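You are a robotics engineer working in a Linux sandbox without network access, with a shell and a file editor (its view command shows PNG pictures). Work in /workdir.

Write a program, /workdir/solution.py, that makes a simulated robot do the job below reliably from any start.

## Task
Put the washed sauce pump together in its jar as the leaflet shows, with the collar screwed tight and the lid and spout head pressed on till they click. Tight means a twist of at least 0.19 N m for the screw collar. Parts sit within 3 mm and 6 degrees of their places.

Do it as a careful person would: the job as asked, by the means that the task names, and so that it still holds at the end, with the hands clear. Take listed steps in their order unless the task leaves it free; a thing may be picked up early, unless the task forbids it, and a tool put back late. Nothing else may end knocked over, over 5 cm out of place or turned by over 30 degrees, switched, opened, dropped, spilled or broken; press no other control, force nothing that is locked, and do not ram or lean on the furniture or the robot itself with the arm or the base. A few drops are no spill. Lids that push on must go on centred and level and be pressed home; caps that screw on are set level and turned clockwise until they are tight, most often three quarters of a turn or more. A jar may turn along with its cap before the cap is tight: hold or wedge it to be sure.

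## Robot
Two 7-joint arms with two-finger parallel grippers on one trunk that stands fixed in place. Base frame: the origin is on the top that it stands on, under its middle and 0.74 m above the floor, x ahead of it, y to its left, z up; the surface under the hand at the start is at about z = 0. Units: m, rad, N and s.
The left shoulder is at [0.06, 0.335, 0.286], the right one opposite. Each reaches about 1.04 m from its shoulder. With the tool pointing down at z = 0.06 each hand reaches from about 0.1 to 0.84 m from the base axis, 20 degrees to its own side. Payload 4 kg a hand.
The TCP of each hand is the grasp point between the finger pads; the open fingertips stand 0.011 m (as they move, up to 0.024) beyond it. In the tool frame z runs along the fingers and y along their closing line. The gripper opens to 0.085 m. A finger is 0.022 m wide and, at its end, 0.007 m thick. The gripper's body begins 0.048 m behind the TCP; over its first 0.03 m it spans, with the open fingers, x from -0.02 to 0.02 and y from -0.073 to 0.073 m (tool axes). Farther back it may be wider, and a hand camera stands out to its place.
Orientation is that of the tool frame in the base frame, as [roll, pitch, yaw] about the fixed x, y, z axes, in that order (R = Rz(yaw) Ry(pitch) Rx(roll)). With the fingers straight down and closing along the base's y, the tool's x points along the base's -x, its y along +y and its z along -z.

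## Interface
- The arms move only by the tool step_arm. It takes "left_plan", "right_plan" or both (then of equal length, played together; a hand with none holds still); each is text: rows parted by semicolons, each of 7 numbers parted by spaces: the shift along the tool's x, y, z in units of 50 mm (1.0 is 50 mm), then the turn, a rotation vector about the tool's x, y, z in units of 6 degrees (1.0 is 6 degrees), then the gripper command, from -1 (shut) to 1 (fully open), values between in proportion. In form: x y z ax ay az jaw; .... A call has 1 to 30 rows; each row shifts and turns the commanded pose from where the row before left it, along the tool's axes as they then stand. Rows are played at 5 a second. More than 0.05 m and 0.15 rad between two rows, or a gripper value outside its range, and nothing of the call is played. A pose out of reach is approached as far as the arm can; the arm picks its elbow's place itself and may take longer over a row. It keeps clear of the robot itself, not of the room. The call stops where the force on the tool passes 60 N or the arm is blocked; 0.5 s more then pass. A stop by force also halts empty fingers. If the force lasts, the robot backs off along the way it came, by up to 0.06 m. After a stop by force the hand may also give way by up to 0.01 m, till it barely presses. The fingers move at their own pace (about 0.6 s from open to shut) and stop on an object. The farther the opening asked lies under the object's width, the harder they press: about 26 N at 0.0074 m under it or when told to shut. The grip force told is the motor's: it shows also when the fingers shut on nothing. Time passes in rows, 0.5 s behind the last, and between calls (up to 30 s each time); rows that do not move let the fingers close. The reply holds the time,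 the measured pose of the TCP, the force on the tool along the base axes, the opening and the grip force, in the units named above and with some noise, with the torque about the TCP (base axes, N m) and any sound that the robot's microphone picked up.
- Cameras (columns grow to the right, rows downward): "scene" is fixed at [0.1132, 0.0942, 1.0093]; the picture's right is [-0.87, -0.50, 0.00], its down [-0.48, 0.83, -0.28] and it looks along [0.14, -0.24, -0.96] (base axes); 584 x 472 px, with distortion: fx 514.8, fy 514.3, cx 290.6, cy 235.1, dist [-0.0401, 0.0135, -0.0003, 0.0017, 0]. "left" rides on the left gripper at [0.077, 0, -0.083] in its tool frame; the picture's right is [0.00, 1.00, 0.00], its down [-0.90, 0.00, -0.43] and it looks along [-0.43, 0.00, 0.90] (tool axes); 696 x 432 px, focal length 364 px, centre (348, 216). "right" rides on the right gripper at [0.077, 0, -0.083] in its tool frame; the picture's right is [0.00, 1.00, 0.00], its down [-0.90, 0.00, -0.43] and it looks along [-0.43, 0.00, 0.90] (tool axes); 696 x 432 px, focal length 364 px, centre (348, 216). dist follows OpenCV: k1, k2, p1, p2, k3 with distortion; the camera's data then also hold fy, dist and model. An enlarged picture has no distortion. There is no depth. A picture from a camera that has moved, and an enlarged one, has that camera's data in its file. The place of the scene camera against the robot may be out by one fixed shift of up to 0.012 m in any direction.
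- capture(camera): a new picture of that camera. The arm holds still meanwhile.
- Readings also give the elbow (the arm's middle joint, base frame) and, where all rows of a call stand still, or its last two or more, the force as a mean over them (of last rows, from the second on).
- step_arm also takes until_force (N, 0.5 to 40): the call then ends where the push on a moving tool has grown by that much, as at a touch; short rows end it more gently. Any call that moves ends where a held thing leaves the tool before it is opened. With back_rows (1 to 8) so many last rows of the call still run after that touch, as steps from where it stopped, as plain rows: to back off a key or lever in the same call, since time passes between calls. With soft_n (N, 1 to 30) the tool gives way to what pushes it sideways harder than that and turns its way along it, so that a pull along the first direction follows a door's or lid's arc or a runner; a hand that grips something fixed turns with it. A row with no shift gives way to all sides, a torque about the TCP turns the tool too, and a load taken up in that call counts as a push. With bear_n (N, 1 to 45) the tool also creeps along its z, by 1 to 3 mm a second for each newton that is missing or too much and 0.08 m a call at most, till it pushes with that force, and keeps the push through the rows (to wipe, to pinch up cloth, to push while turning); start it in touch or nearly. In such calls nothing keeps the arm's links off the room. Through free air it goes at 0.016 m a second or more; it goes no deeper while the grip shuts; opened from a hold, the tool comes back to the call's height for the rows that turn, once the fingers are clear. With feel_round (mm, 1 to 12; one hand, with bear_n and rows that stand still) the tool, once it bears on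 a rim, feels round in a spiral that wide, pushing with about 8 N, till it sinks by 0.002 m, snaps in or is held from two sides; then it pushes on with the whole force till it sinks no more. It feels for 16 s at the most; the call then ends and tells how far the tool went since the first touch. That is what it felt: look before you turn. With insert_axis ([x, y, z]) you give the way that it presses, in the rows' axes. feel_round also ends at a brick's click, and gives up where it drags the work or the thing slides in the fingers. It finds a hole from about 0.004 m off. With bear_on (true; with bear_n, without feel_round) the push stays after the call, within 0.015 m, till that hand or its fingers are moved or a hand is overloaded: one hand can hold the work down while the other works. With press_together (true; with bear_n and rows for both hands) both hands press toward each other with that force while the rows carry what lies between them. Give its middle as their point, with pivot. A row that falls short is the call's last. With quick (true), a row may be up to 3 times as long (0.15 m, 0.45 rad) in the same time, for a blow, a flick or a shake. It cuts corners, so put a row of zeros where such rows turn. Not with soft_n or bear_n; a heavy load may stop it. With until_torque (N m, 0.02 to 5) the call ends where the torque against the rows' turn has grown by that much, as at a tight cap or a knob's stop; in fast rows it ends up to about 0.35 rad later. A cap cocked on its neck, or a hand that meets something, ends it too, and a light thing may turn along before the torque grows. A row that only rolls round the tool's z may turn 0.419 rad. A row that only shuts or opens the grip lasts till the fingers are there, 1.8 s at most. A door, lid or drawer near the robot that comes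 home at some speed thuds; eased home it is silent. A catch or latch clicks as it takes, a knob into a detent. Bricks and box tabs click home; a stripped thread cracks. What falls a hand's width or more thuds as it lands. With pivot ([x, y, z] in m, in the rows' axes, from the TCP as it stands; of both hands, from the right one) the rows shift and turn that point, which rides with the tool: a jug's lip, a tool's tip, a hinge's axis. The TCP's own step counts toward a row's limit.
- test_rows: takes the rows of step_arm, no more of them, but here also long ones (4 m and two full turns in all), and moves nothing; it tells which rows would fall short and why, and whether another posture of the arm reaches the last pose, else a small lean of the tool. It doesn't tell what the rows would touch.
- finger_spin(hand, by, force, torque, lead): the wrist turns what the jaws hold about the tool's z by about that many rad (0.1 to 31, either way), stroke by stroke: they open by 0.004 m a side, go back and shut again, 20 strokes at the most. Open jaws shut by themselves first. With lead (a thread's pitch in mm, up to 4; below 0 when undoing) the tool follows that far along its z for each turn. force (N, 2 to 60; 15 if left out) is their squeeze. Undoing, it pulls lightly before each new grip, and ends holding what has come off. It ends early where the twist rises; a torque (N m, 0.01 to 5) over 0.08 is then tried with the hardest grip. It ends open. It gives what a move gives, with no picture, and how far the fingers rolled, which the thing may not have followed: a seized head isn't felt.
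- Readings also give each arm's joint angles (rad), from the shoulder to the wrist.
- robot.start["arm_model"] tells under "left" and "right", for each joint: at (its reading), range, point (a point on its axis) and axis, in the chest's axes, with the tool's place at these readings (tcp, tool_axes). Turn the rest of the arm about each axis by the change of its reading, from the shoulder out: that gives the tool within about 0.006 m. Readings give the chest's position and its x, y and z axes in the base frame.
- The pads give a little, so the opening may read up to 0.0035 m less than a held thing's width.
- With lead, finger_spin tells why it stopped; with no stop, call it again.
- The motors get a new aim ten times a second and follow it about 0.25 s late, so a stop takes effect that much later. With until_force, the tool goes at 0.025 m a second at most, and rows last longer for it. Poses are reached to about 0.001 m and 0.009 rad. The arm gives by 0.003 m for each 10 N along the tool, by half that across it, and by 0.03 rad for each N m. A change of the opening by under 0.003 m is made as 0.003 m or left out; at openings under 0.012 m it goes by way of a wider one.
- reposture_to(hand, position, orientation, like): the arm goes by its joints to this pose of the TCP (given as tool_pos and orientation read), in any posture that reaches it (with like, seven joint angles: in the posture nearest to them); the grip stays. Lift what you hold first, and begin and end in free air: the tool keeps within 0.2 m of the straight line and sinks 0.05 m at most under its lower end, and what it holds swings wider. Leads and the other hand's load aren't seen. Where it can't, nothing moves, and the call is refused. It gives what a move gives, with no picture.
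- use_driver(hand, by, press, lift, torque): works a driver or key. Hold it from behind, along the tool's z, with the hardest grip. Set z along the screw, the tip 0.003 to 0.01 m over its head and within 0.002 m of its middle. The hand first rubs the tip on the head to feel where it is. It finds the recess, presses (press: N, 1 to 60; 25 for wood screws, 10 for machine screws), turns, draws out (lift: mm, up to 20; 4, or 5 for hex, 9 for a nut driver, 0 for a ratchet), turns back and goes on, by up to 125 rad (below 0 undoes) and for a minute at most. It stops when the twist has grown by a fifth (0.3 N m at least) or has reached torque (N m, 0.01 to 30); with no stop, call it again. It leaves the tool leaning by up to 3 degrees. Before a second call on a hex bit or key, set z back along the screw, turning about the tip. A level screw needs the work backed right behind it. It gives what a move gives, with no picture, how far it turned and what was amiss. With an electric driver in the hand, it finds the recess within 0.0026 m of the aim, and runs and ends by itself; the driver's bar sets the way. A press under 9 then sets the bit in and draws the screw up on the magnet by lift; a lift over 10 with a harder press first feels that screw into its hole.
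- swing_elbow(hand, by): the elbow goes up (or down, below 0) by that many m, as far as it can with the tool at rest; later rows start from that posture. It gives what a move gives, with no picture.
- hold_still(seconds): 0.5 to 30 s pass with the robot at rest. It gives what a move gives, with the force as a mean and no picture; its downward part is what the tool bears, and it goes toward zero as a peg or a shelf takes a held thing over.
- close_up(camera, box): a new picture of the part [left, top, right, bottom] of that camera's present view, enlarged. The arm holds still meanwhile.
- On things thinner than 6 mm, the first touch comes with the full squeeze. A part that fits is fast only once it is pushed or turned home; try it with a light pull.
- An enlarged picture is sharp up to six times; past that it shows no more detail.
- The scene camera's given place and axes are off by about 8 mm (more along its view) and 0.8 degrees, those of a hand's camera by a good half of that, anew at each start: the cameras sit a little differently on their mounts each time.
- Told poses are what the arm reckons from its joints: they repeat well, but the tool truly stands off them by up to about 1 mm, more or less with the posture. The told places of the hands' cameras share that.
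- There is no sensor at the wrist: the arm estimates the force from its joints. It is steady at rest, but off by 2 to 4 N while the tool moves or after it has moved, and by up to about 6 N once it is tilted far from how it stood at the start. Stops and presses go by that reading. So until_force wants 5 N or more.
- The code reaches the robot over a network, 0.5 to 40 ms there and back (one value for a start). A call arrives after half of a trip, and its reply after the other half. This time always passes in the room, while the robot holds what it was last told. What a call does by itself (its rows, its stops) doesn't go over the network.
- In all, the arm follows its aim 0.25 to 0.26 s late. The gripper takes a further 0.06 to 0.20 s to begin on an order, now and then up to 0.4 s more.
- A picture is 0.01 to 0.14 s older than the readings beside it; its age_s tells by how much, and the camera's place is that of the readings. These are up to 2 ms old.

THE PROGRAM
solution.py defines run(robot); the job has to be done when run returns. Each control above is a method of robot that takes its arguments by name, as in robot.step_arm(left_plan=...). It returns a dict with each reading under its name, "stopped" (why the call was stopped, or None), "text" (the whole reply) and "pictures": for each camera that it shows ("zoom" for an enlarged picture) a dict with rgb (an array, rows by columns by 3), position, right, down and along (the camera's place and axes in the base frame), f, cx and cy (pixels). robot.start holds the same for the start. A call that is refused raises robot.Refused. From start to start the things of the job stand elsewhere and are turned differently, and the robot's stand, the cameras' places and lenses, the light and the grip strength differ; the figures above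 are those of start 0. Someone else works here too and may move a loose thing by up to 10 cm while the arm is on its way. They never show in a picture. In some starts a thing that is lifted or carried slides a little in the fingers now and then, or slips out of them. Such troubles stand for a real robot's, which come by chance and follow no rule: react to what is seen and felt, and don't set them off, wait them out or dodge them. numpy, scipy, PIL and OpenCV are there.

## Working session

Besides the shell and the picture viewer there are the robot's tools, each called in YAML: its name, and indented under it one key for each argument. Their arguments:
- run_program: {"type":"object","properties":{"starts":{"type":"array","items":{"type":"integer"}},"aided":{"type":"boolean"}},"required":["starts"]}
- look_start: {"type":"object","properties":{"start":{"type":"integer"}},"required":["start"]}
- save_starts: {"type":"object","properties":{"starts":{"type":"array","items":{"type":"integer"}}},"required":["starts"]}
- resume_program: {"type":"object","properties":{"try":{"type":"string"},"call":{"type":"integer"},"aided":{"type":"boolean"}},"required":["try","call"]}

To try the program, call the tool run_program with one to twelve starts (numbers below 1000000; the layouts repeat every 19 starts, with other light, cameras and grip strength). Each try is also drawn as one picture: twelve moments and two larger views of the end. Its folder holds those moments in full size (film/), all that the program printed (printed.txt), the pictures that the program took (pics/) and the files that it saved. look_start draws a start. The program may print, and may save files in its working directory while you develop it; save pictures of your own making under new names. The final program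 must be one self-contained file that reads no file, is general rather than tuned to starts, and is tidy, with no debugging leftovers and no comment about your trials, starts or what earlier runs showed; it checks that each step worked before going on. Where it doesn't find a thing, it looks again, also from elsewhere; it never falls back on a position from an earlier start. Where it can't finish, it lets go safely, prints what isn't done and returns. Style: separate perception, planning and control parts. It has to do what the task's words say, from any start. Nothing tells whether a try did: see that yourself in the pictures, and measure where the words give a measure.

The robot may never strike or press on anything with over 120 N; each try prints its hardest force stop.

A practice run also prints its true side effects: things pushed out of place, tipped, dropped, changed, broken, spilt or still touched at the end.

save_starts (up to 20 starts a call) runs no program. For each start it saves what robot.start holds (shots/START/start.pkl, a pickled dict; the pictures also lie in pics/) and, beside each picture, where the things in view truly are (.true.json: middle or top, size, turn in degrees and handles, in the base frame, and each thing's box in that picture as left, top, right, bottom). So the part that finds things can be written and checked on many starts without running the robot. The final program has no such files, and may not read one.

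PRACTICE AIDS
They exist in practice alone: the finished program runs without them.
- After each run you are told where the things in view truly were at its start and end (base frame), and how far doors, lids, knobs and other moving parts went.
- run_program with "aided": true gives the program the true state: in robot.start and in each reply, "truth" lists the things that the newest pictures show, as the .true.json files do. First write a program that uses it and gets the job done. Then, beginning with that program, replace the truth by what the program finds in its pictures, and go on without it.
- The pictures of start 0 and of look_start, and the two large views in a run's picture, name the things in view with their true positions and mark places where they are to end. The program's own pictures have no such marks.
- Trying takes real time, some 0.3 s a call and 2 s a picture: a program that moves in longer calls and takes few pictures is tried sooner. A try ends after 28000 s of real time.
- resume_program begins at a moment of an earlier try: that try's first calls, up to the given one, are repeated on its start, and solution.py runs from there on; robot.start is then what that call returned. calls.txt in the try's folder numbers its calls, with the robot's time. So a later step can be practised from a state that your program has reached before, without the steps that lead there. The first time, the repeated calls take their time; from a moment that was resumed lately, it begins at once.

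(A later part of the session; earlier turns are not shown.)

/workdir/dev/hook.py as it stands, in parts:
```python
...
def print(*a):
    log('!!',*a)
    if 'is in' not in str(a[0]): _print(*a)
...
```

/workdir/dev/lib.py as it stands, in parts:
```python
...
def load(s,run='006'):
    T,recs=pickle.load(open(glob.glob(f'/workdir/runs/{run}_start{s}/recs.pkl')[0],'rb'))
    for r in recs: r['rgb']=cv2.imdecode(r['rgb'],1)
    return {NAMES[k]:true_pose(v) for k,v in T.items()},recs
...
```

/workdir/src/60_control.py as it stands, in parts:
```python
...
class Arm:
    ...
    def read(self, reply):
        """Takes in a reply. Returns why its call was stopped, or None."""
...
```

```bash
cd /workdir && cat src/30_edges.py; cat dev/spy.py dev/hook.py dev/drop.py
```

```text
# ======================================================================================
# Perception: fitting the shapes to the edges and colours of a picture
# ======================================================================================

EDGE_LEVEL = 4.0        # an edge this many times as strong as the picture's grain counts half
COLOURS = dict(         # least and greatest tint, measured from that of the table
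    grey=((-0.8, -0.12), (-0.15, 0.12)), plain=((-0.8, -0.12), (0.3, 0.12)),
    blue=((-9, -9), (-0.7, 9)), yellow=((0, 0.15), (9, 9)), red=((0, -9), (9, -0.15)))


def sample(image, pixels):
    return cv2.remap(image, np.asarray(pixels, np.float32), None, cv2.INTER_LINEAR)


class Picture:
    """A picture and the maps that are drawn from it, which are blank where it is not shown.

    The maps are large, so only the latest few of all pictures are kept.
    """

    def __init__(self, rgb, table_tint, shown=True):
        self.rgb, self.table_tint, self.shown = np.ascontiguousarray(rgb), table_tint, shown

    def tint(self):
        """Red against blue and green against both, whatever the brightness, measured from the table's tint."""
        red, green, blue = cv2.split(np.log(cv2.GaussianBlur(self.rgb.astype(np.float32), (0, 0), 1.0) + 8))
        return cv2.merge([red - blue, green - (red + blue) / 2]) - np.float32(self.table_tint)

    @lru_cache(8)
    def gradients(self):
        """The products xx, xy and yy of the gradient, as multiples of the picture's grain."""
        image = cv2.GaussianBlur(np.log(self.rgb.astype(np.float32) + 25), (0, 0), 0.9)
        gx, gy = (cv2.Scharr(image, cv2.CV_32F, *order, scale=1 / 32) for order in ((1, 0), (0, 1)))
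        xx, xy, yy = (sum(cv2.split(product)) for product in (gx * gx, gx * gy, gy * gy))
        scale = np.float32(self.shown / np.clip(np.median((xx + yy)[::3, ::3]), 0.003 ** 2, 0.012 ** 2))
        return cv2.merge([xx * scale, xy * scale, yy * scale])

    @lru_cache(14)
    def directions(self, blur):
        """The edges' directions, as doubled angles, spread over blur pixels."""
        xx, xy, yy = cv2.split(self.gradients())
        total = xx + yy + EDGE_LEVEL ** 2
        return cv2.GaussianBlur(cv2.merge([(xx - yy) / total, 2 * xy / total]), (0, 0), blur)

    @lru_cache(16)
    def coloured(self, colour):
        """1 where the picture has this colour and -1 where it has another."""
        return np.where(cv2.inRange(self.tint(), *COLOURS[colour]), 1, -1).astype(np.float32) * self.shown


class View:
    """A picture with the pose of its camera. Screens are the (shape, pose) that may stand in the way."""

    def __init__(self, shot, pose, table_tint=0.0):
        self.picture, self.pose, self.screens = Picture(shot["rgb"], table_tint), pose, []
        self.focal = float(shot["f"])
        self.centre = np.array([shot["cx"], shot["cy"]]) - 0.5
        self.size = np.array(self.picture.rgb.shape[1::-1])

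    @property
    def eye(self):
        return self.pose[:3, 3]

    def behind(self, screens):
        """The same view with these screens."""
        view = copy(self)
        view.screens = list(screens)
        return view

    def corrected(self, correction):
        """The same view from a camera that sits a little differently on its mount."""
        view = copy(self)
        view.pose = self.pose @ correction
        return view

    def cleared(self, height):
        """The same view with no edges or colours left where its screens hide a level top."""
        columns, rows = np.meshgrid(*(np.arange(2, size, 4) for size in self.size))
        hidden = self.hidden(self.on_plane(np.column_stack([columns.ravel(), rows.ravel()]), height + MM))
        hidden = cv2.dilate(hidden.reshape(rows.shape).astype(np.uint8), np.ones((3, 3), np.uint8))
        view = self.behind([])
        view.picture = Picture(self.picture.rgb, self.picture.table_tint,
                               cv2.resize(hidden, self.size, interpolation=cv2.INTER_NEAREST) == 0)
        return view

    def pixels(self, local):
        return local[..., :2] / np.maximum(local[..., 2:], 1e-3) * self.focal + self.centre

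    def project(self, points):
        return self.pixels(transform(inverse(self.pose), points))

    def project_shifted(self, points, shifts):
        """The pixels of the points, one row for each shift."""
        local = transform(inverse(self.pose), points).astype(np.float32)
        moves = (shifts @ self.pose[:3, :3]).astype(np.float32)
        scale = self.focal / np.maximum(local[:, 2] + moves[:, 2:], 1e-3)
        return cv2.merge([(local[:, i] + moves[:, i, None]) * scale + float(self.centre[i]) for i in (0, 1)])

    def on_plane(self, pixels, height):
        """Where the rays through these pixels meet a level plane."""
        slopes = (pixels - self.centre) / self.focal
        rays = np.column_stack([slopes, np.ones(len(slopes))]) @ self.pose[:3, :3].T
        return self.eye + rays * (height - self.eye[2]) / np.minimum(rays[:, 2:], -1e-3)

    def pixel_size(self, point):
        return np.linalg.norm(point - self.eye) / self.focal

    def covers(self, points):
        pixels = self.project(points)
        return np.all((pixels > 3) & (pixels < self.size - 4), axis=-1)

    def hidden(self, points):
        return hidden_from(self.eye, points, self.screens)

    def shows(self, points):
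        return self.covers(points) & ~self.hidden(points)


def visible_edges(shape, pose, view, spacing):
    """The shape's edges that nothing hides: points in its own frame and normals in the picture."""
    points, tangents = shape.edges(transform(inverse(pose), view.eye), spacing)
    seen = ~view.hidden(transform(pose, points))
    points, tangents = points[seen], tangents[seen]
    along = unit(view.project(transform(pose, points + 1e-4 * tangents)) - view.project(transform(pose, points)))
    return points, along[:, ::-1] * [1, -1]


@dataclass
class Matches:
    """Edge points of a shape and the edges of a picture that lie next to them."""
    view: View
    points: np.ndarray
    normals: np.ndarray
    pixels: np.ndarray
    weights: np.ndarray

    def misses(self, camera_from_shape):
        """How far each point is from its edge, in m at the point."""
        local = transform(camera_from_shape, self.points)
        return ((self.view.pixels(local) - self.pixels) * self.normals).sum(axis=1) * local[:, 2] / self.view.focal

    def residuals(self, camera_from_shape, scale):
        """Misses whose squares grow slowly beyond the scale, so that stray edges count for little."""
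        misses = self.misses(camera_from_shape)
        weights = self.weights * 40 / max(self.weights.sum(), 20)
        return np.sign(misses) * np.sqrt(weights * np.log1p((misses / scale) ** 2))


def match_edges(shape, pose, view, reach, spacing=1.2 * MM):
    """Looks across each visible edge point, reach metres either way, for the picture's nearest clear edge."""
    points, normals = visible_edges(shape, pose, view, spacing)
    covered = view.covers(transform(pose, points))
    points, normals = points[covered], normals[covered]
    if len(points) == 0:
        return Matches(view, points, normals, normals, np.zeros(0))
    span = max(reach / view.pixel_size(transform(pose, points).mean(axis=0)), 1.5)
    offsets = np.arange(-np.ceil(span) - 1, np.ceil(span) + 2)
    start = view.project(transform(pose, points))
    xx, xy, yy = cv2.split(sample(view.picture.gradients(), start[:, None] + offsets[:, None] * normals[:, None]))
    nx, ny = normals[:, :1], normals[:, 1:]
    energy = np.maximum(xx * nx * nx + 2 * xy * nx * ny + yy * ny * ny, 0)
    strength = np.sqrt(energy)
    before, middle, after = strength[:, :-2], strength[:, 1:-1], strength[:, 2:]
    clear = (energy / (xx + yy + 1e-6)) ** 4 * energy / (energy + EDGE_LEVEL ** 2)
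    merit = clear[:, 1:-1] * ((middle > before) & (middle >= after))
    rows = np.arange(len(points))
    best = np.argmax(merit * np.exp(-0.5 * (offsets[1:-1] / (0.7 * span)) ** 2), axis=1)
    b, m, a = before[rows, best], middle[rows, best], after[rows, best]
    offset = offsets[1:-1][best] + np.clip(0.5 * (a - b) / np.maximum(2 * m - a - b, 1e-6), -0.5, 0.5)
    return Matches(view, points, normals, start + offset[:, None] * normals, merit[rows, best])


@dataclass
class Fit:
    """Where a thing was found, and the share of its visible edges that the picture bears out."""
    pose: np.ndarray
    support: float


def judge(thing, pose, views):
    """How well the views bear out that the thing is at the pose."""
    surface, merits, colours = transform(pose, thing.shape.surface), [], []
    for view in views:
        tolerance = max(0.4 * MM, thing.shape.radius / 100, 1.2 * view.pixel_size(thing.middle(pose)))
        found, shown = match_edges(thing.shape, pose, view, tolerance), surface[view.shows(surface)]
        if len(found.points) >= 15 and len(shown):
            merits.extend(found.weights * (np.abs(found.misses(inverse(view.pose) @ pose)) < tolerance))
            colours.extend(sample(view.picture.coloured(thing.colour), view.project(shown[:, None])) > 0)
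    return Fit(pose, float(np.mean(merits) * min(2 * np.mean(colours), 1)) if merits else 0.0)


def refine(thing, pose, views, frame, spread, reach):
    """Moves the thing onto edges within reach. Spread tells how free each shift and turn in the frame is."""
    def residuals(values):
        moved = displaced(pose, values * spread, frame)
        return np.concatenate([found.residuals(inverse(found.view.pose) @ moved, scale / 2) for found in matches]
                              + [values])

    spread, step = np.asarray(spread, float), np.zeros(6)
    for scale in np.geomspace(reach, max(reach / 8, 0.3 * MM), 4):
        matches = [match_edges(thing.shape, displaced(pose, step * spread, frame), view, scale) for view in views]
        step = least_squares(residuals, step, max_nfev=8).x
    return judge(thing, displaced(pose, step * spread, frame), views)


def edge_scores(thing, pose, view, shifts, blur):
    """For each shifted copy of the pose, a rough score of its edges that forgives errors of blur metres."""
    points, normals = visible_edges(thing.shape, pose, view, max(2.5 * MM, blur))
    if len(points) < 8:
        return np.zeros(len(shifts))
    level = round(np.log(blur / view.pixel_size(thing.middle(pose))) / np.log(1.3))
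    directions = view.picture.directions(1.3 ** max(level, 0))
    doubled = np.stack([normals[:, 0] ** 2 - normals[:, 1] ** 2, 2 * normals[:, 0] * normals[:, 1]], axis=1)
    found = (sample(directions, view.project_shifted(transform(pose, points), batch)).reshape(len(batch), -1)
             for batch in np.array_split(shifts, len(shifts) // 800 + 1))
    return np.concatenate([rows @ doubled.ravel().astype(np.float32) for rows in found]) / len(points)


def search(thing, pose, views, shifts, blur):
    scores = np.mean([edge_scores(thing, pose, view, shifts, blur) for view in views], axis=0)
    return Fit(shifted(pose, shifts[np.argmax(scores)]), float(scores.max()))


def best_of(fits):
    return max(fits, key=lambda fit: fit.support)


def lattice(reach, step, directions=(AHEAD, LEFT)):
    """Shifts along the directions, as far as reach either way."""
    run = np.arange(-np.ceil(reach / step), np.ceil(reach / step) + 1) * step
    return np.array(list(product(run, repeat=len(directions)))) @ np.array(directions)


def turns_of(thing, pose, step, reach=np.pi):
    """The pose and its turns about the vertical that differ by step metres at the thing's rim."""
    period = 2 * np.pi if abs(pose[2, 2]) < 0.99 else thing.period
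    rim = np.linalg.norm((transform(pose, thing.shape.surface) - thing.middle(pose))[:, :2], axis=1).max()
    reach = min(reach, period / 2)
    count = int(np.ceil(reach * rim / step))
    angles = np.linspace(-reach, reach, 2 * count + 1)[int(0 < period == 2 * reach):]
    return [turned(pose, angle, thing.middle(pose)) for angle in angles]
import pickle, time as _time
np.set_printoptions(precision=4, suppress=True, linewidth=200)
NAMES={'sauce jar':'jar','pump barrel':'barrel','valve ball':'ball','pump spring':'spring','pump plunger':'plunger','guide bush':'bush','portion ring':'ring','jar lid':'lid','screw collar':'collar','spout head':'spout','ball rest':'rest','leaflet':'leaflet'}
LOG=open('log.txt','w')
def log(*a): LOG.write(' '.join(map(str,a))+'\n'); LOG.flush()
class Spy:
    """Logs every call."""
    def __init__(s,robot):
        s._r=robot; s.start=robot.start; s.Refused=robot.Refused; s.T={}; s.n=0; s.npic=0; s.watch=[]; s.note(robot.start); s.t=0; s.h=None; s.side='left'
    def note(s,r):
        t=r.get('truth')
        if t is None: return
        if isinstance(t,dict): t=t.get('things',t)
        for x in t:
            n=NAMES[x['name']]; o=s.T.get(n); s.T[n]=x
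            if o and n not in s.watch and (np.linalg.norm(np.subtract(o['centre'],x['centre']))>0.0015 or abs(o['tilt']-x['tilt'])>1 or (n in('jar','lid','spout','collar') and abs(o['yaw']-x['yaw'])>1)):
                log('      ** moved',n,o['centre'],o['yaw'],o['tilt'],'->',x['centre'],x['yaw'],x['tilt'])
    def inhand(s,r):
        n=s.watch[0]; t=r.get('truth'); side=getattr(s,'side','left')
        if t is None: return
        if isinstance(t,dict): t=t.get('things',t)
        t=[x for x in t if NAMES[x['name']]==n]
        if not t: return
        t=t[0]; o=s.T.get(n)
        if r[side+'_grasp_force']>5 and r[side+'_opening']>0.004:
            R=Rotation.from_euler('xyz',r[side+'_orientation']).as_matrix(); h=R.T@(np.array(t['centre'])-r[side+'_tool_pos'])*1e3
            if getattr(s,'h',None) is not None and (np.linalg.norm(h-s.h[0])>1.9 or (abs(t['tilt']-s.h[1])>1 and n!='ball')): log('      ** slid',n,np.round(h-s.h[0],1),'tilt',s.h[1],t['tilt'],'Fz',r[side+'_force'][2],'z',r[side+'_tool_pos'][2]); s.h=None
            if getattr(s,'h',None) is None: s.h=(h,t['tilt'])
        else:
            s.h=None
            if o and np.linalg.norm(np.subtract(o['centre'],t['centre'])[:2])>0.0025: log('      ** shifted',n,o['centre'],o['yaw'],'->',t['centre'],t['yaw'],t['tilt'],'tool',r[side+'_tool_pos'])
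    def __getattr__(s,name):
        def call(**kw):
            s.n+=1
            r=getattr(s._r,name)(**kw)
            if s.watch and name in('step_arm','reposture_to'): s.inhand(r)
            side=kw.get('hand') or ('left' if 'left_plan' in kw else 'right' if 'right_plan' in kw else None)
            if side: s.side=side
            side=getattr(s,'side','left')
            if name not in('capture','close_up','test_rows'):
                extra=[l for l in r['text'].split('\n') if not l.startswith(('left_','right_','chest','time','left joints','right joints','stopped in','head pan'))]
                opts={k:v for k,v in kw.items() if k not in('left_plan','right_plan','hand','position','orientation','like','seconds')}
                f=lambda v,k=1,d=1:' '.join(f'{x*k:.{d}f}' for x in v)
                tr=' '.join(f"{n}:{f(s.T[n]['centre'],1e3,0)} y{s.T[n]['yaw']:.0f} t{s.T[n]['tilt']}" for n in s.watch if n in s.T)
                s.note(r)
                tr=' '.join(f"{n}:{f(s.T[n]['centre'],1e3,0)} y{s.T[n]['yaw']:.0f} t{s.T[n]['tilt']}" for n in s.watch if n in s.T)
                log(f"  {s.n} {name[:4]} {side[0]} t{r['time']:.1f} p {f(r[side+'_tool_pos'],1e3)} F {f(r[side+'_force'])} Tz {r[side+'_ft_torque'][2]:.3f} w {r[side+'_opening']*1e3:.1f} g {r[side+'_grasp_force']:.0f}"+(f" ELBOW {r[side+'_joint angles'][2]:.2f} roll {r[side+'_joint angles'][6]:.2f}" if abs(r[side+'_joint angles'][2])>0.4 else ''),opts or '',tr,'STOP '+('touch' if 'changed by as much' in r['stopped'] else r['stopped'][:110]) if r['stopped'] else '',' | '.join(extra))
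            else: s.note(r); s.npic=s.n
            return r
        return call
# ---- development hooks: logging and comparison with the truth ----
import traceback
_S={}; EMPTY_LOOK=False
def _tr(name):
    R=_S['robot']; t=R.T.get(name)
    return t
def _err(name,pose):
    t=_tr(name)
    if t is None or pose is None: return ''
    th=THINGS[name]; c=th.middle(pose)
    if name=='leaflet': c=transform(pose,[0.0965,0,0.1325])
    e=(c-np.array(t['centre']))*1e3; s=f" err {e[0]:.1f} {e[1]:.1f} {e[2]:.1f} tilt {np.degrees(tilt_of(pose)):.1f}/{t['tilt']}"
    if th.period and name!='spring': s+=f" dyaw {np.degrees(wrap(yaw_of(pose)-np.radians(t['yaw']+(90 if name=='leaflet' else 0)),th.period)):.1f}"
    return s
def _name(thing): return next(n for n,t in THINGS.items() if t is thing)
_depth=[0]; _recs=[]
def _keep(kind,name,view,pose,fit,extra=None):
    sc=[(next((n for n,t in THINGS.items() if t.shape is sh or t.bulk is sh),'fix' if sh in(POST,TRUNK) else 'hand'),p) for sh,p in view.screens]
    _recs.append(dict(kind=kind,name=name,pic=getattr(view,'pic',None),pose=view.pose,f=view.focal,c=view.centre+.5,tt=getattr(view,'tt',0),screens=sc,opening=getattr(view,'opening',None),guess=pose,fit=(fit.pose,fit.support) if fit else None,truth=_tr(name) if name else None,extra=extra))
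def _wrap_fit(fn):
    def f(thing,guess,view,*a):
        _depth[0]+=1; t0=_time.process_time()
        try: r=fn(thing,guess,view,*a)
        finally: _depth[0]-=1
        if not _depth[0]:
            n=_name(thing); d=(thing.middle(r.pose)-thing.middle(guess))*1e3
            views=view if isinstance(view,list) else [view]; view=views[-1]
            for v in views[:-1]: _keep('first',n,v,guess,r,a)
            log(f"   F {fn.__name__} {n} pic {view.pic} sup {r.support:.2f} d {d[0]:.1f} {d[1]:.1f} {d[2]:.1f}{_err(n,r.pose)} cpu {_time.process_time()-t0:.1f}")
            _keep(fn.__name__,n,view,guess,r,a)
        return r
    return f
def _wrap_quiet(fn,show):
    def f(*a):
        _depth[0]+=1; t0=_time.process_time()
        try: r=fn(*a)
        finally: _depth[0]-=1
        if not _depth[0]: log('   F',fn.__name__,show(a,r),f'cpu {_time.process_time()-t0:.1f}')
        return r
    return f
fit_resting=_wrap_fit(fit_resting); fit_held=_wrap_fit(fit_held); fit_loose=_wrap_fit(fit_loose); fit_threaded=_wrap_fit(fit_threaded)
scan=_wrap_quiet(scan,lambda a,r:f"{_name(a[0])} views {len(a[2])} "+' ; '.join(f'{x.support:.2f}'+(_err(_name(a[0]),x.pose) or str(x.pose[:3,3])) for x in r[:2]))
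rate=_wrap_quiet(rate,lambda a,r:f"{_name(a[0])} "+(f'{r.support:.2f}' if r else '-'))
calibrate=_wrap_quiet(calibrate,lambda a,r:f"n {len(a[2])} sup {r[1].support:.2f} shift {r[0][:3,3]*1e3} rot {rotvec_of(r[0][:3,:3])*1e3}{_err('jar',r[1].pose)}")
_cal=calibrate
def calibrate(thing,guess,views):
    r=_cal(thing,guess,views)
    for v in views: _keep('calib','jar',v.corrected(r[0]),guess,r[1],r[0])
    return r
face_label=_wrap_quiet(face_label,lambda a,r:f"yaw {np.degrees(yaw_of(r)):.1f} true {(_tr('jar') or {}).get('yaw')}")
_plan=lambda a,r:f"{a[0].name} NONE of {len(a[2])}" if r is None else f"{a[0].name} {r[0].side} pitch {np.arccos(min(-r[0].tool[2,2],1)):.2f}/{np.arccos(min(-r[1][2,2],1)):.2f} cost {r[0].cost:.2f} open {r[0].opening:.3f} to {r[1][:3,3]}"
plan_insertion=_wrap_quiet(plan_insertion,_plan); plan_righting=_wrap_quiet(plan_righting,_plan); plan_shift=_wrap_quiet(plan_shift,_plan)
_cd=covers_dark
def covers_dark(barrel,view,radius,height):
    def b(radius,height):
        circle=np.array([radius*heading(a)+height*UP for a in np.linspace(0,2*np.pi,48)]); return np.median(sample(view.picture.rgb,view.project(transform(barrel,circle))[None]))
    log(f'   F bore pic {view.pic} ball {b(.004,.006)/b(.013,.1):.2f} spring {b(.0113,.026)/b(.013,.1):.2f}'); _keep('bore','barrel',view,barrel,None)
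    return _cd(barrel,view,radius,height)
_pf=Bench.past_fingers
def _past(self,view):
    view.pic=_S['robot'].npic; view.opening=self.arm.opening; view.tt=self.cameras[self.side].table_tint; v=_pf(self,view)
    if abs(view.focal-self.cameras[self.side].lens.focal)<1: _keep('wide',None,v,None,None,dict(_S['robot'].T))
    return v
Bench.past_fingers=_past
_inst=Assembly.install
def _install(self,part):
    log('==',part.name,f'real {_time.time()-_S["t0"]:.0f} cpu {_time.process_time():.0f}'); _S['robot'].watch=[part.name]; _S['asm']=self
    if part.name=='ball' and EMPTY_LOOK:
        keep=self.bench.poses.get('ball'); self.bench.poses['ball']=self.bench.poses['barrel']; log('EMPTY',self.bench.look_along_axis(part,self.arm.roll) is not None); self.bench.poses['ball']=keep
    return _inst(self,part)
Assembly.install=_install
_press=Assembly.press
def _pr(self,part,force):
    h=_press(self,part,force); log(f'   F felt {part.name} force {force} off {(h-part.home)*1e3:.1f}'); return h
Assembly.press=_pr
_print=print
def print(*a):
    log('!!',*a)
    if 'is in' not in str(a[0]): _print(*a)
_run=run
def run(robot):
    _S['robot']=R=Spy(robot); _S['t0']=_time.time(); log('== survey')
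    try: _run(R)
    except Exception: _print(traceback.format_exc()[-900:]); log(traceback.format_exc())
    log('== end',f'real {_time.time()-_S["t0"]:.0f} cpu {_time.process_time():.0f}')
    pickle.dump(_recs,open('fits.pkl','wb'))
# ---- test only: lets parts fall on purpose, to practise the recovery ----
_rng=[None]; _done=set(); DROP=dict(lid=.25,barrel=.6,ball=.3,spring=.6,plunger=.6,bush=.4,collar=.5,ring=.4,spout=.5)
_carry=Assembly.carry
def _dropping_carry(self,part,goal):
    if _rng[0] is None: _rng[0]=np.random.default_rng(int(abs(_S['robot'].start['left_tool_pos'][0])*1e5)+SEED)
    rng=_rng[0]
    if part.name not in _done:
        _done.add(part.name)
        if rng.random()<DROP[part.name]:
            boxes=loaded_hand(self.grasp,self.hold)
            path=route(self.arm.side,raised(self.arm.aim,.03),goal,boxes,self.bench.obstacles(part.name))
            if path:
                rows=self.arm.line(path,self.CARRY_STEP); k=int(rng.uniform(6,len(rows)-2)) if rng.random()<.5 else int(rng.uniform(5,12))
                k=min(k,len(rows)-2,26); log('!! TEST DROP',part.name,k,len(rows))
                arm=self.arm; poses=[arm.aim]+rows[:k+3]; plan=[]
                for i,(a,b) in enumerate(zip(poses,poses[1:])):
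                    arm.asked_opening=0 if i<k-1 else self.grasp.width+.012; plan.append(arm.row(a,b))
                arm.read(arm.robot.step_arm(**{arm.side+'_plan':'; '.join(plan)})); arm.aim=arm.pose
                arm.set_fingers(0); raise Trouble('test drop')
    return _carry(self,part,goal)
Assembly.carry=_dropping_carry
SEED=0
```

```bash
cd /workdir && for s in 31 34 36 37 39 41; do echo "--- $s"; grep -c ELBOW runs/024_start$s/log.txt; grep -n -B1 ELBOW runs/024_start$s/log.txt | cut -c1-230 | head -14; done
```

```text
--- 31
0
--- 34
71
1-== survey
2:  1 step r t0.9 p 472.8 -267.9 320.2 F -1.3 -0.1 0.0 Tz -0.220 w 85.1 g 0 ELBOW -1.07 roll 2.62    
3-  2 repo r t12.6 p 329.7 -439.6 379.6 F 0.1 0.2 0.0 Tz -0.140 w 85.1 g 0    
4:  3 step l t13.3 p 536.4 87.3 320.5 F 0.3 0.2 -0.5 Tz -0.080 w 85.1 g 0 ELBOW -0.49 roll 2.49    
--
134-  136 hold l t327.4 p 419.5 350.1 40.2 F 0.1 1.2 1.4 Tz 0.070 w 44.8 g 31  lid:420 350 17 y84 t0  
135:  137 step l t333.9 p 305.7 86.0 190.7 F 0.3 2.1 -0.7 Tz 0.010 w 44.8 g 31 ELBOW -0.41 roll 0.03  lid:306 86 167 y13 t0  
136:  138 step l t335.0 p 288.8 46.6 190.9 F 1.3 2.4 -0.7 Tz 0.090 w 44.8 g 30 ELBOW -0.47 roll 0.08  lid:289 46 168 y3 t0  
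137:  139 hold l t336.0 p 288.9 46.4 190.6 F -0.5 2.1 -0.2 Tz 0.060 w 44.8 g 31 ELBOW -0.47 roll 0.08  lid:289 46 167 y3 t0  
--
139-   F fit_resting jar pic 141 sup 0.75 d 0.5 0.7 -0.3 err 0.4 0.5 -0.5 tilt 0.1/0 dyaw -0.1 cpu 0.5
140:  142 step l t338.5 p 289.0 47.4 155.6 F 0.0 0.9 0.2 Tz 0.120 w 44.8 g 30 ELBOW -0.44 roll 0.03  lid:289 47 132 y3 t0  
141:  143 step l t339.8 p 288.9 47.5 143.9 F -1.0 1.1 1.5 Tz 0.100 w 44.8 g 30 ELBOW -0.43 roll 0.02 {'until_force': 8} lid:289 47 121 y3 t0  
142:  144 hold l t340.8 p 289.0 47.6 144.3 F -1.0 1.1 1.5 Tz 0.100 w 44.8 g 31 ELBOW -0.43 roll 0.02  lid:289 47 121 y3 t0  
--- 36
53
2-  1 repo r t11.2 p 329.4 -439.5 379.7 F 0.6 1.1 -2.0 Tz -0.040 w 85.2 g 0    
3:  2 step l t11.9 p 515.2 379.4 320.6 F -0.4 -1.8 0.5 Tz -0.130 w 85.2 g 0 ELBOW 1.24 roll -2.55    
--
356-  316 hold r t623.4 p 349.5 -353.9 67.2 F 0.0 0.9 0.5 Tz 0.090 w 24.4 g 33  spring:350 -354 29 y26 t0  
357:  317 step r t630.0 p 356.1 -105.7 253.0 F 2.3 0.3 -2.7 Tz 0.090 w 24.4 g 33 ELBOW -0.61 roll -0.34  spring:356 -105 215 y54 t1  
358:  318 step r t633.8 p 362.4 127.4 253.1 F 0.9 0.7 -0.6 Tz -0.010 w 24.4 g 33 ELBOW -0.62 roll -0.33  spring:363 128 215 y79 t0  
359:  319 hold r t634.8 p 362.3 127.2 253.2 F 1.0 0.6 -0.8 Tz -0.010 w 24.4 g 33 ELBOW -0.62 roll -0.33  spring:363 128 215 y79 t0  
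360-   F fit_resting barrel pic 320 sup 0.90 d -0.3 0.7 0.0 err -0.4 1.2 0.0 tilt 0.1/0 cpu 0.3
361:  321 step r t636.4 p 361.8 127.9 218.2 F 1.7 0.3 0.2 Tz 0.020 w 24.4 g 33 ELBOW -0.61 roll -0.35  spring:362 128 180 y79 t0  
362:  322 step r t637.7 p 361.5 128.2 207.4 F 1.8 -0.3 -0.4 Tz 0.010 w 24.4 g 33 ELBOW -0.63 roll -0.36 {'until_force': 8} spring:362 128 169 y79 t0  
363:  323 hold r t638.7 p 361.4 128.2 207.2 F 1.7 -0.2 -0.4 Tz 0.000 w 24.4 g 32 ELBOW -0.63 roll -0.36  spring:362 128 169 y80 t0  
364:  324 step r t639.4 p 361.4 128.2 207.3 F 1.7 -0.3 -0.5 Tz 0.010 w 24.4 g 32 ELBOW -0.63 roll -0.36  spring:362 128 169 y80 t0  
365:  325 hold r t640.4 p 361.4 128.2 207.3 F 1.6 -0.2 -0.3 Tz 0.010 w 24.4 g 32 ELBOW -0.63 roll -0.36  spring:362 128 169 y80 t0  
366:  326 step r t641.1 p 362.4 128.5 207.2 F 1.8 -0.3 -0.7 Tz 0.010 w 24.4 g 33 ELBOW -0.63 roll -0.36  spring:363 129 169 y80 t0  
--- 37
90
236-      ** slid barrel [ 0.8 -0.3  0.2] tilt 87 23 Fz -0.7 z 0.1794
237:  217 step r t473.1 p 516.5 -330.8 179.4 F 3.1 1.2 -0.7 Tz 0.150 w 32.8 g 22 ELBOW -0.51 roll 1.89  barrel:520 -314 192 y98 t23  
238-      ** slid barrel [-0.5  0.2 -0.3] tilt 23 0 Fz -1.1 z 0.1789
239:  218 step r t475.0 p 563.1 -373.0 178.9 F 1.6 1.1 -1.1 Tz 0.130 w 32.8 g 22 ELBOW -0.60 roll 2.14  barrel:561 -363 197 y121 t0  
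240:  219 step r t479.7 p 562.3 -372.1 73.9 F 1.0 1.1 0.2 Tz 0.150 w 32.8 g 22 ELBOW -0.55 roll 2.25 {'until_force': 10} barrel:560 -362 92 y121 t0  
241:  220 step r t484.1 p 562.5 -372.0 42.7 F 2.8 0.3 -1.0 Tz 0.350 w 32.8 g 22 ELBOW -0.54 roll 2.28 {'until_force': 6} barrel:560 -362 61 y121 t0 STOP touch 
242:  221 step r t486.0 p 562.5 -372.0 42.7 F 2.9 0.1 -1.9 Tz 0.350 w 51.5 g 0 ELBOW -0.54 roll 2.28  barrel:560 -361 61 y121 t0  
243:  222 step r t488.3 p 562.9 -372.8 171.7 F 1.6 2.7 -2.4 Tz 0.120 w 51.5 g 0 ELBOW -0.59 roll 2.15  barrel:560 -361 61 y121 t0  
244:  223 step r t489.9 p 563.3 -372.2 319.8 F 1.7 0.7 -1.8 Tz 0.060 w 51.5 g 0 ELBOW -0.65 roll 1.94  barrel:560 -361 61 y121 t0  
--
271-  243 step r t531.3 p 367.0 -179.5 307.1 F 0.6 -0.3 -0.6 Tz -0.050 w 42.1 g 22  barrel:367 -180 237 y153 t0  
272:  244 step r t535.0 p 194.4 -18.1 307.0 F -0.2 -0.9 -3.7 Tz 0.020 w 42.1 g 22 ELBOW -0.61 roll 0.09  barrel:194 -19 237 y-178 t0  
273:  245 hold r t536.0 p 194.4 -18.3 307.4 F 0.6 -1.4 -3.7 Tz 0.070 w 42.1 g 22 ELBOW -0.61 roll 0.09  barrel:194 -19 238 y-178 t0  
--
--- 39
24
2-  1 repo r t11.1 p 330.0 -440.0 379.6 F 2.6 -0.5 0.6 Tz -0.150 w 85.2 g 0    
3:  2 step l t11.8 p 538.6 72.5 319.9 F -0.3 0.0 -1.4 Tz -0.100 w 85.2 g 0 ELBOW -0.46 roll 2.48    
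--
1795-  2019 step l t4663.4 p 277.3 47.5 162.6 F 1.8 -0.1 0.2 Tz 0.120 w 72.0 g 0  collar:277 47 141 y108 t0  
1796:  2020 fing l t4728.6 p 276.5 46.2 156.3 F 0.2 -0.8 1.0 Tz -0.010 w 71.6 g 0 ELBOW -1.62 roll 3.06 {'by': 20, 'force': 20, 'torque': 0.25, 'lead': 3.0} collar:277 47 133 y-122 t0  fingers rolled: 16.581 | strokes: 6
1797:  2021 fing l t4753.9 p 276.6 46.5 155.9 F 0.0 -0.8 -0.5 Tz -0.090 w 72.0 g 0 ELBOW -1.11 roll 1.44 {'by': 20, 'force': 20, 'torque': 0.25, 'lead': 3.0} collar:277 47 132 y115 t0 STOP the twist at the wrist rose to the torque
1798:  2022 step l t4756.2 p 276.6 46.5 155.9 F 0.4 -0.4 0.7 Tz -0.110 w 72.0 g 0 ELBOW -0.96 roll 1.02  collar:277 47 132 y115 t0  
1799:  2023 step l t4758.1 p 276.7 46.3 156.0 F 0.5 -0.4 0.7 Tz -0.060 w 58.0 g 29 ELBOW -0.96 roll 1.02  collar:277 47 132 y115 t0  
1800:  2024 step l t4759.4 p 276.7 46.3 156.0 F 0.2 -0.7 0.6 Tz 0.160 w 58.0 g 30 ELBOW -0.96 roll 1.02  collar:277 47 132 y115 t0  
1801:  2025 step l t4760.8 p 276.7 46.3 156.0 F 0.5 -0.8 0.4 Tz 0.300 w 58.0 g 30 ELBOW -0.96 roll 1.03  collar:277 47 132 y114 t0  
1802:  2026 step l t4762.1 p 276.7 46.3 156.0 F 0.5 -1.0 1.0 Tz 0.230 w 58.0 g 30 ELBOW -0.97 roll 1.04  collar:277 47 132 y113 t0  
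1803:  2027 step l t4764.1 p 276.7 46.3 155.9 F 0.7 -0.9 1.0 Tz -0.110 w 72.0 g 0 ELBOW -0.97 roll 1.05  collar:277 47 132 y113 t0  
1804:  2028 step l t4765.4 p 277.1 46.2 206.1 F 0.8 0.3 0.2 Tz -0.050 w 72.0 g 0 ELBOW -1.05 roll 1.14  collar:277 47 132 y113 t0  
1805:  2029 step l t4767.3 p 277.0 46.2 205.9 F 0.9 0.2 0.1 Tz -0.050 w 32.0 g 0 ELBOW -1.05 roll 1.14  collar:277 47 132 y113 t0  
--- 41
57
1-== survey
2:  1 step r t0.8 p 481.7 -251.5 320.9 F 0.6 1.0 -2.4 Tz -0.090 w 85.2 g 0 ELBOW -1.24 roll 2.47    
3-  2 repo r t11.9 p 329.8 -440.1 380.0 F 0.9 -0.1 -0.7 Tz 0.150 w 85.2 g 0    
4:  3 step l t12.8 p 437.7 141.5 320.9 F -0.1 -1.4 0.3 Tz -0.090 w 85.2 g 0 ELBOW -0.50 roll 2.53    
--
186-  178 step r t403.3 p 298.4 -88.3 307.8 F -0.4 -0.5 -0.3 Tz -0.050 w 41.2 g 25  barrel:299 -88 238 y-47 t0  
187:  179 step r t404.8 p 267.0 -20.6 307.8 F 0.9 0.4 -1.2 Tz -0.040 w 41.2 g 26 ELBOW -0.49 roll -0.04  barrel:267 -20 238 y-35 t0  
188:  180 hold r t405.8 p 267.4 -21.1 308.0 F 0.8 0.6 -1.1 Tz -0.030 w 41.2 g 26 ELBOW -0.49 roll -0.04  barrel:268 -21 238 y-35 t0  
--
190-   F fit_resting lid pic 182 sup 0.79 d 0.3 0.2 0.3 err -0.6 -0.1 0.3 tilt 0.1/0 dyaw -0.2 cpu 0.5
191:  183 step r t407.9 p 267.8 -20.8 272.3 F -0.9 0.4 1.7 Tz 0.030 w 41.2 g 25 ELBOW -0.49 roll -0.06  barrel:268 -21 202 y-35 t0  
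192:  184 step r t409.2 p 268.0 -20.5 261.6 F 0.5 0.7 1.6 Tz -0.070 w 41.2 g 25 ELBOW -0.49 roll -0.06 {'until_force': 8} barrel:268 -20 192 y-35 t0  
193:  185 hold r t410.2 p 267.9 -20.6 261.7 F 0.5 0.8 1.6 Tz -0.070 w 41.2 g 25 ELBOW -0.49 roll -0.06  barrel:268 -20 192 y-35 t0  
194:  186 step r t410.9 p 268.0 -20.8 260.7 F 0.0 0.7 0.5 Tz -0.110 w 41.2 g 26 ELBOW -0.49 roll -0.07  barrel:268 -21 191 y-35 t0  
```

```bash
cd /workdir && grep -n "STOP" runs/024_start37/log.txt | grep -v "STOP touch" | cut -c1-260 | head -12; echo; n=$(grep -n "blocked" runs/024_start37/log.txt | head -1 | cut -d: -f1); sed -n "$((n-26)),$((n+14))p" runs/024_start37/log.txt | cut -c1-250
```

```text
615:  590 step l t1326.5 p 553.3 257.9 103.5 F -0.5 0.3 -1.8 Tz 0.080 w 11.7 g 22 ELBOW -1.05 roll 1.55  plunger:551 250 73 y58 t21 STOP stopped in row 3 (left hand): the arm was blocked (upper arm on something outside); the commanded pose is now  the left upp
619:  592 step l t1334.2 p 540.6 247.8 115.3 F -0.2 -10.2 1.1 Tz 0.650 w 11.7 g 21 ELBOW -1.08 roll 1.21 {'until_force': 10} plunger:566 238 99 y-132 t95 STOP stopped in row 7 (left hand): the arm was blocked (upper arm on something outside); the commanded pos
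663:  630 step l t1418.7 p 550.4 255.0 85.8 F 1.3 1.6 -1.3 Tz -0.090 w 12.1 g 22 ELBOW -1.03 roll 1.59  plunger:546 243 72 y37 t21 STOP stopped in row 30 (left hand): the arm was blocked (upper arm on something outside); the commanded pose is now the left uppe
666:  631 step l t1425.0 p 527.3 248.2 116.3 F 1.5 2.6 -3.2 Tz -0.110 w 12.1 g 21 ELBOW -1.09 roll 1.20  plunger:536 245 100 y-120 t95 STOP stopped in row 27 (left hand): the arm was blocked (upper arm on something outside); the commanded pose is now the left 
705:  663 step l t1497.2 p 539.2 300.6 106.2 F 1.4 -5.3 2.1 Tz -0.220 w 12.1 g 22 ELBOW -0.97 roll 1.65  plunger:539 291 77 y12 t28 STOP stopped in row 30 (left hand): the arm was blocked (upper arm on something outside); the commanded pose is now the left upp
758:  718 repo l t1661.1 p 539.7 385.3 323.7 F 0.9 -0.2 -1.7 Tz 0.060 w 31.6 g 0  plunger:547 371 10 y-10 t95 STOP stopped (left hand): the arm was blocked; the commanded pose is now the measured one the left forearm leant on something, up to 32 N | hardest pr
775:  730 repo l t1691.7 p 532.8 406.7 320.8 F 2.8 -0.6 -0.9 Tz -0.270 w 31.6 g 0  plunger:547 371 10 y-10 t95 STOP stopped (left hand): the arm was blocked; the commanded pose is now the measured one the left forearm leant on something, up to 32 N | hardest p
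792:  742 repo l t1718.8 p 538.9 386.2 320.6 F 1.8 0.5 -0.5 Tz -0.160 w 31.6 g 0  plunger:547 371 10 y-10 t95 STOP stopped (left hand): the arm was blocked; the commanded pose is now the measured one the left forearm leant on something, up to 28 N | hardest pr
809:  754 repo l t1751.3 p 540.4 383.3 321.6 F 1.2 -1.2 -1.0 Tz 0.020 w 31.6 g 0  plunger:547 371 10 y-10 t95 STOP stopped (left hand): the arm was blocked; the commanded pose is now the measured one the left forearm leant on something, up to 40 N | hardest pr
826:  766 repo l t1777.1 p 528.5 424.9 318.6 F 1.8 -0.3 -1.4 Tz -0.200 w 31.6 g 0  plunger:547 371 10 y-10 t95 STOP stopped (left hand): the arm was blocked; the commanded pose is now the measured one the left forearm leant on something, up to 46 N | hardest p
844:  779 repo l t1808.0 p 534.3 411.7 324.0 F 1.2 0.0 -2.8 Tz -0.090 w 31.6 g 0  plunger:547 371 10 y-10 t95 STOP stopped (left hand): the arm was blocked (forearm on something outside); the commanded pose is now the measure the left forearm leant on somethin
912:  834 step l t1933.6 p 556.8 320.0 101.8 F 1.9 1.3 -2.9 Tz -0.050 w 12.1 g 22 ELBOW -0.97 roll 1.90  plunger:553 313 72 y-155 t21 STOP stopped in row 3 (left hand): the arm was blocked (upper arm on something outside); the commanded pose is now  the left u

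  570 repo l t1287.2 p 569.1 236.9 319.5 F 1.1 1.1 -2.5 Tz -0.020 w 31.6 g 0  plunger:562 245 10 y-134 t95  
  571 hold l t1288.2 p 569.1 236.8 319.5 F 1.2 1.1 -2.4 Tz -0.020 w 31.6 g 0  plunger:562 245 10 y-134 t95  
  573 repo l t1293.8 p 521.8 153.2 319.9 F -0.1 1.2 -0.5 Tz -0.100 w 31.6 g 0  plunger:562 245 10 y-134 t95  
  574 hold l t1294.8 p 521.7 153.3 320.1 F 0.0 1.1 -0.6 Tz -0.100 w 31.6 g 0  plunger:562 245 10 y-134 t95  
   F fit_loose plunger pic 575 sup 0.67 d 1.4 4.9 -0.8 err 0.7 -0.3 -1.2 tilt 94.7/95 cpu 1.1
   F rate spout - cpu 0.0
   F rate bush - cpu 0.0
   F rate ring - cpu 0.0
   F rate collar - cpu 0.0
   F rate rest - cpu 0.0
   F plan_righting plunger left pitch 0.78/0.87 cost 1.05 open 0.032 to [0.5572 0.2584 0.0722] cpu 1.0
  577 step l t1298.9 p 521.7 153.3 320.1 F -0.1 1.1 -0.6 Tz -0.100 w 31.6 g 0  plunger:562 245 10 y-134 t95  
  578 repo l t1302.7 p 539.0 254.5 320.0 F 0.8 -1.4 -0.5 Tz -0.070 w 31.6 g 0  plunger:562 245 10 y-134 t95  
  579 step l t1304.9 p 538.9 254.9 199.7 F 0.2 -0.1 0.2 Tz -0.040 w 31.6 g 0  plunger:562 245 10 y-134 t95  
  580 step l t1310.4 p 537.1 254.1 76.2 F 0.5 -1.8 0.1 Tz 0.280 w 31.6 g 0 ELBOW 0.45 roll 2.78 {'until_force': 10} plunger:562 245 10 y-134 t95  
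  581 hold l t1311.4 p 537.5 254.0 76.7 F 0.4 -1.8 0.0 Tz 0.290 w 31.6 g 0 ELBOW 0.45 roll 2.78  plunger:562 245 10 y-134 t95  
   F fit_resting plunger pic 582 sup 0.62 d 0.0 -0.5 0.4 err 0.8 -0.8 -0.7 tilt 94.8/95 cpu 0.1
  583 step l t1314.2 p 537.7 254.7 26.2 F 1.0 -2.2 0.5 Tz 0.180 w 31.6 g 0 ELBOW 0.56 roll 2.74 {'until_force': 10} plunger:562 245 10 y-134 t95  
  584 hold l t1315.2 p 537.7 254.7 26.6 F 1.1 -2.2 0.4 Tz 0.170 w 31.6 g 0 ELBOW 0.56 roll 2.74  plunger:562 245 10 y-134 t95  
   F fit_resting plunger pic 585 sup 0.68 d 0.0 0.1 0.3 err 0.8 -0.6 -0.5 tilt 94.8/95 cpu 0.1
  586 step l t1316.1 p 537.7 254.7 26.5 F 1.0 -2.2 0.6 Tz 0.190 w 31.6 g 0 ELBOW 0.56 roll 2.74  plunger:562 245 10 y-134 t95  
  587 step l t1318.0 p 537.7 254.7 26.5 F 1.1 -2.2 0.5 Tz 0.190 w 11.7 g 21 ELBOW 0.56 roll 2.74  plunger:563 245 10 y-130 t95  
  588 hold l t1319.0 p 537.7 254.7 26.5 F 1.1 -2.2 0.6 Tz 0.180 w 11.7 g 22 ELBOW 0.56 roll 2.74  plunger:563 245 10 y-130 t95  
      ** slid plunger [-0.3  0.9 -0.6] tilt 95 23 Fz -2.1 z 0.1033
  589 step l t1325.5 p 551.9 258.6 103.3 F 1.3 -0.1 -2.1 Tz -0.070 w 11.7 g 22 ELBOW -1.01 roll 1.60  plunger:550 252 73 y54 t23  
      ** slid plunger [ 0.1 -0.3  0.5] tilt 23 21 Fz -1.8 z 0.1035
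  590 step l t1326.5 p 553.3 257.9 103.5 F -0.5 0.3 -1.8 Tz 0.080 w 11.7 g 22 ELBOW -1.05 roll 1.55  plunger:551 250 73 y58 t21 STOP stopped in row 3 (left hand): the arm was blocked (upper arm on something outside); the commanded pose is now  the le
!! plunger: stopped in row 3 (left hand): the arm was blocked (upper arm on something outside); the commanded pose is now the measured one
      ** slid plunger [-0.4  0.1 -0.2] tilt 21 94 Fz -1.0 z 0.1327
  591 step l t1332.5 p 538.4 253.8 132.7 F 0.1 -0.3 -1.0 Tz 0.040 w 11.7 g 21 ELBOW -1.10 roll 1.22  plunger:563 244 116 y-129 t94  the left upper arm leant on something, up to 10 N | hardest press of base, trunk or arm so far: 41 N | stops so far: 1
  592 step l t1334.2 p 540.6 247.8 115.3 F -0.2 -10.2 1.1 Tz 0.650 w 11.7 g 21 ELBOW -1.08 roll 1.21 {'until_force': 10} plunger:566 238 99 y-132 t95 STOP stopped in row 7 (left hand): the arm was blocked (upper arm on something outside); the command
!! It cannot be put back: the hand met something on its way down
      ** shifted plunger [0.566, 0.238, 0.099] -132.0 -> [0.535, 0.245, 0.01] -121.0 95 tool [0.5401, 0.2487, 0.1151]
  593 step l t1337.5 p 540.1 248.7 115.1 F -0.7 -1.0 -2.0 Tz 0.070 w 31.6 g 0 ELBOW -1.08 roll 1.20  plunger:535 245 10 y-121 t95  the left upper arm leant on something, up to 32 N | heard: thud | hardest press of base, trunk or arm so far: 67 N | st
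  594 step l t1339.6 p 541.0 247.9 320.6 F -0.5 -1.2 0.1 Tz 0.290 w 31.6 g 0 ELBOW -0.66 roll 1.02  plunger:535 245 10 y-121 t95  hardest press of base, trunk or arm so far: 67 N | stops so far: 2
  595 repo l t1345.0 p 193.8 -18.9 319.7 F 1.2 -0.5 -1.1 Tz -0.020 w 31.6 g 0  plunger:535 245 10 y-121 t95  hardest press of base, trunk or arm so far: 67 N | stops so far: 2
  596 hold l t1346.0 p 194.0 -18.7 319.6 F 1.3 -0.4 -1.1 Tz -0.010 w 31.6 g 0  plunger:535 245 10 y-121 t95  hardest press of base, trunk or arm so far: 67 N | stops so far: 2
   F fit_resting lid pic 597 sup 0.76 d -0.3 -0.0 -0.4 err -0.3 0.2 -0.4 tilt 0.1/0 dyaw 0.3 cpu 0.4
  598 repo l t1349.8 p 574.5 234.4 320.3 F 1.5 -0.5 -1.3 Tz -0.080 w 31.6 g 0  plunger:535 245 10 y-121 t95  hardest press of base, trunk or arm so far: 67 N | stops so far: 2
  599 hold l t1350.8 p 574.2 233.9 320.0 F 1.6 -0.5 -1.3 Tz -0.060 w 31.6 g 0  plunger:535 245 10 y-121 t95  hardest press of base, trunk or arm so far: 67 N | stops so far: 2
  601 repo l t1356.4 p 525.8 150.9 319.9 F 0.0 2.4 0.0 Tz -0.050 w 31.6 g 0  plunger:535 245 10 y-121 t95  hardest press of base, trunk or arm so far: 67 N | stops so far: 2
```

```bash
cd /workdir && python3 - <<'E'
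import json,glob
print(open('runs/024_start37/calls.txt').read()[:1500])
E
ls runs/024_start37; python3 - <<'E'
import pickle
d=pickle.load(open('/workdir/shots/0/start.pkl','rb'))
print(d['arm_model'])
E
```

```text
1 4.8 s reposture_to
2 15.7 s reposture_to
3 16.7 s hold_still
4 16.7 s capture
5 16.7 s capture
6 22.5 s reposture_to
7 23.5 s hold_still
8 23.5 s close_up
9 31.0 s reposture_to
10 31.7 s step_arm
11 32.8 s hold_still
12 32.8 s close_up
13 37.7 s reposture_to
14 38.4 s step_arm
15 39.4 s hold_still
16 39.4 s close_up
17 43.8 s reposture_to
18 44.5 s step_arm
19 45.5 s hold_still
20 45.5 s close_up
21 50.5 s reposture_to
22 51.2 s step_arm
23 52.2 s hold_still
24 52.2 s close_up
25 53.7 s reposture_to
26 55.2 s step_arm
27 57.1 s step_arm
28 58.1 s hold_still
29 58.1 s close_up
30 59.8 s step_arm
31 64.9 s reposture_to
32 66.2 s step_arm
33 68.1 s step_arm
34 69.2 s hold_still
35 69.2 s close_up
36 70.9 s step_arm
37 76.2 s reposture_to
38 77.5 s step_arm
39 79.4 s step_arm
40 80.4 s hold_still
41 80.4 s close_up
42 82.1 s step_arm
43 87.2 s reposture_to
44 88.5 s step_arm
45 90.4 s step_arm
46 91.4 s hold_still
47 91.4 s close_up
48 96.9 s step_arm
49 107.8 s reposture_to
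50 117.9 s reposture_to
51 118.6 s step_arm
52 119.6 s hold_still
53 119.6 s close_up
54 119.6 s capture
55 124.6 s reposture_to
56 125.3 s step_arm
57 126.3 s hold_still
58 126.3 s close_up
59 130.6 s reposture_to
60 131.3 s step_arm
61 132.3 s hold_still
62 132.3 s close_up
63 137.2 s reposture_to
64 137.9 s step_arm
65 138.9 s hold_still
66 138.9 s close_up
67 140.4 s reposture_to
68 141.7 s step_arm
69 143.6 s step_arm
70 144.6 s hold_still
71 144.6 s close_up
72 146.5 s step_arm
73 151.6 s reposture_to
calls.txt
film
film.png
fits.pkl
log.txt
pics
printed.txt
solution.py
{'left': {'at': [-0.05411, 0.34854, -0.73077, 1.45072, 0.233, 1.43012, 2.46249], 'range': [[-3.05433, 3.05433], [-2.19911, 2.19911], [-3.05433, 3.05433], [0.03491, 2.53073], [-3.05433, 3.05433], [-2.04204, 2.04204], [-3.05433, 3.05433]], 'point': [[0.06, 0.33, -0.1283], [0.0597, 0.3354, 0.0], [0.1311, 0.3456, 0.1978], [0.1991, 0.3446, 0.3969], [0.356, 0.21, 0.3692], [0.4375, 0.144, 0.3544], [0.4375, 0.1439, 0.187]], 'axis': [[0.0, 0.0, -1.0], [-0.0541, 0.9985, 0.0], [0.3411, 0.0185, 0.9399], [0.5861, 0.7775, -0.228], [0.7705, -0.6219, -0.1399], [0.6282, 0.7781, 0.0007], [0.0007, 0.0004, -1.0]], 'slides': [False, False, False, False, False, False, False], 'tcp': [0.4376, 0.1439, 0.0449], 'tool_axes': [[-1.0, 0.0001, -0.0007], [0.0001, 1.0, 0.0004], [0.0007, 0.0004, -1.0]]}, 'right': {'at': [-0.64141, 0.34331, -1.30184, 1.56155, 0.33196, 1.48911, 2.46807], 'range': [[-3.05433, 3.05433], [-2.19911, 2.19911], [-3.05433, 3.05433], [0.03491, 2.53073], [-3.05433, 3.05433], [-2.04204, 2.04204], [-3.05433, 3.05433]], 'point': [[0.06, -0.33, -0.1283], [0.0568, -0.3343, 0.0], [0.1097, -0.3818, 0.1981], [0.1628, -0.4193, 0.3983], [0.3217, -0.2851, 0.3836], [0.4042, -0.2192, 0.375], [0.4043, -0.219, 0.2076]], 'axis':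 [[0.0, 0.0, 1.0], [0.5983, 0.8013, 0.0], [-0.2697, 0.2013, -0.9417], [-0.5684, 0.7561, 0.3244], [-0.7798, -0.6208, 0.0807], [-0.6229, 0.7823, -0.0004], [-0.0009, -0.0002, 1.0]], 'slides': [False, False, False, False, False, False, False], 'tcp': [0.4044, -0.219, 0.0655], 'tool_axes': [[-1.0, 0.001, -0.0009], [0.001, 1.0, 0.0002], [0.0009, 0.0002, -1.0]]}}
```

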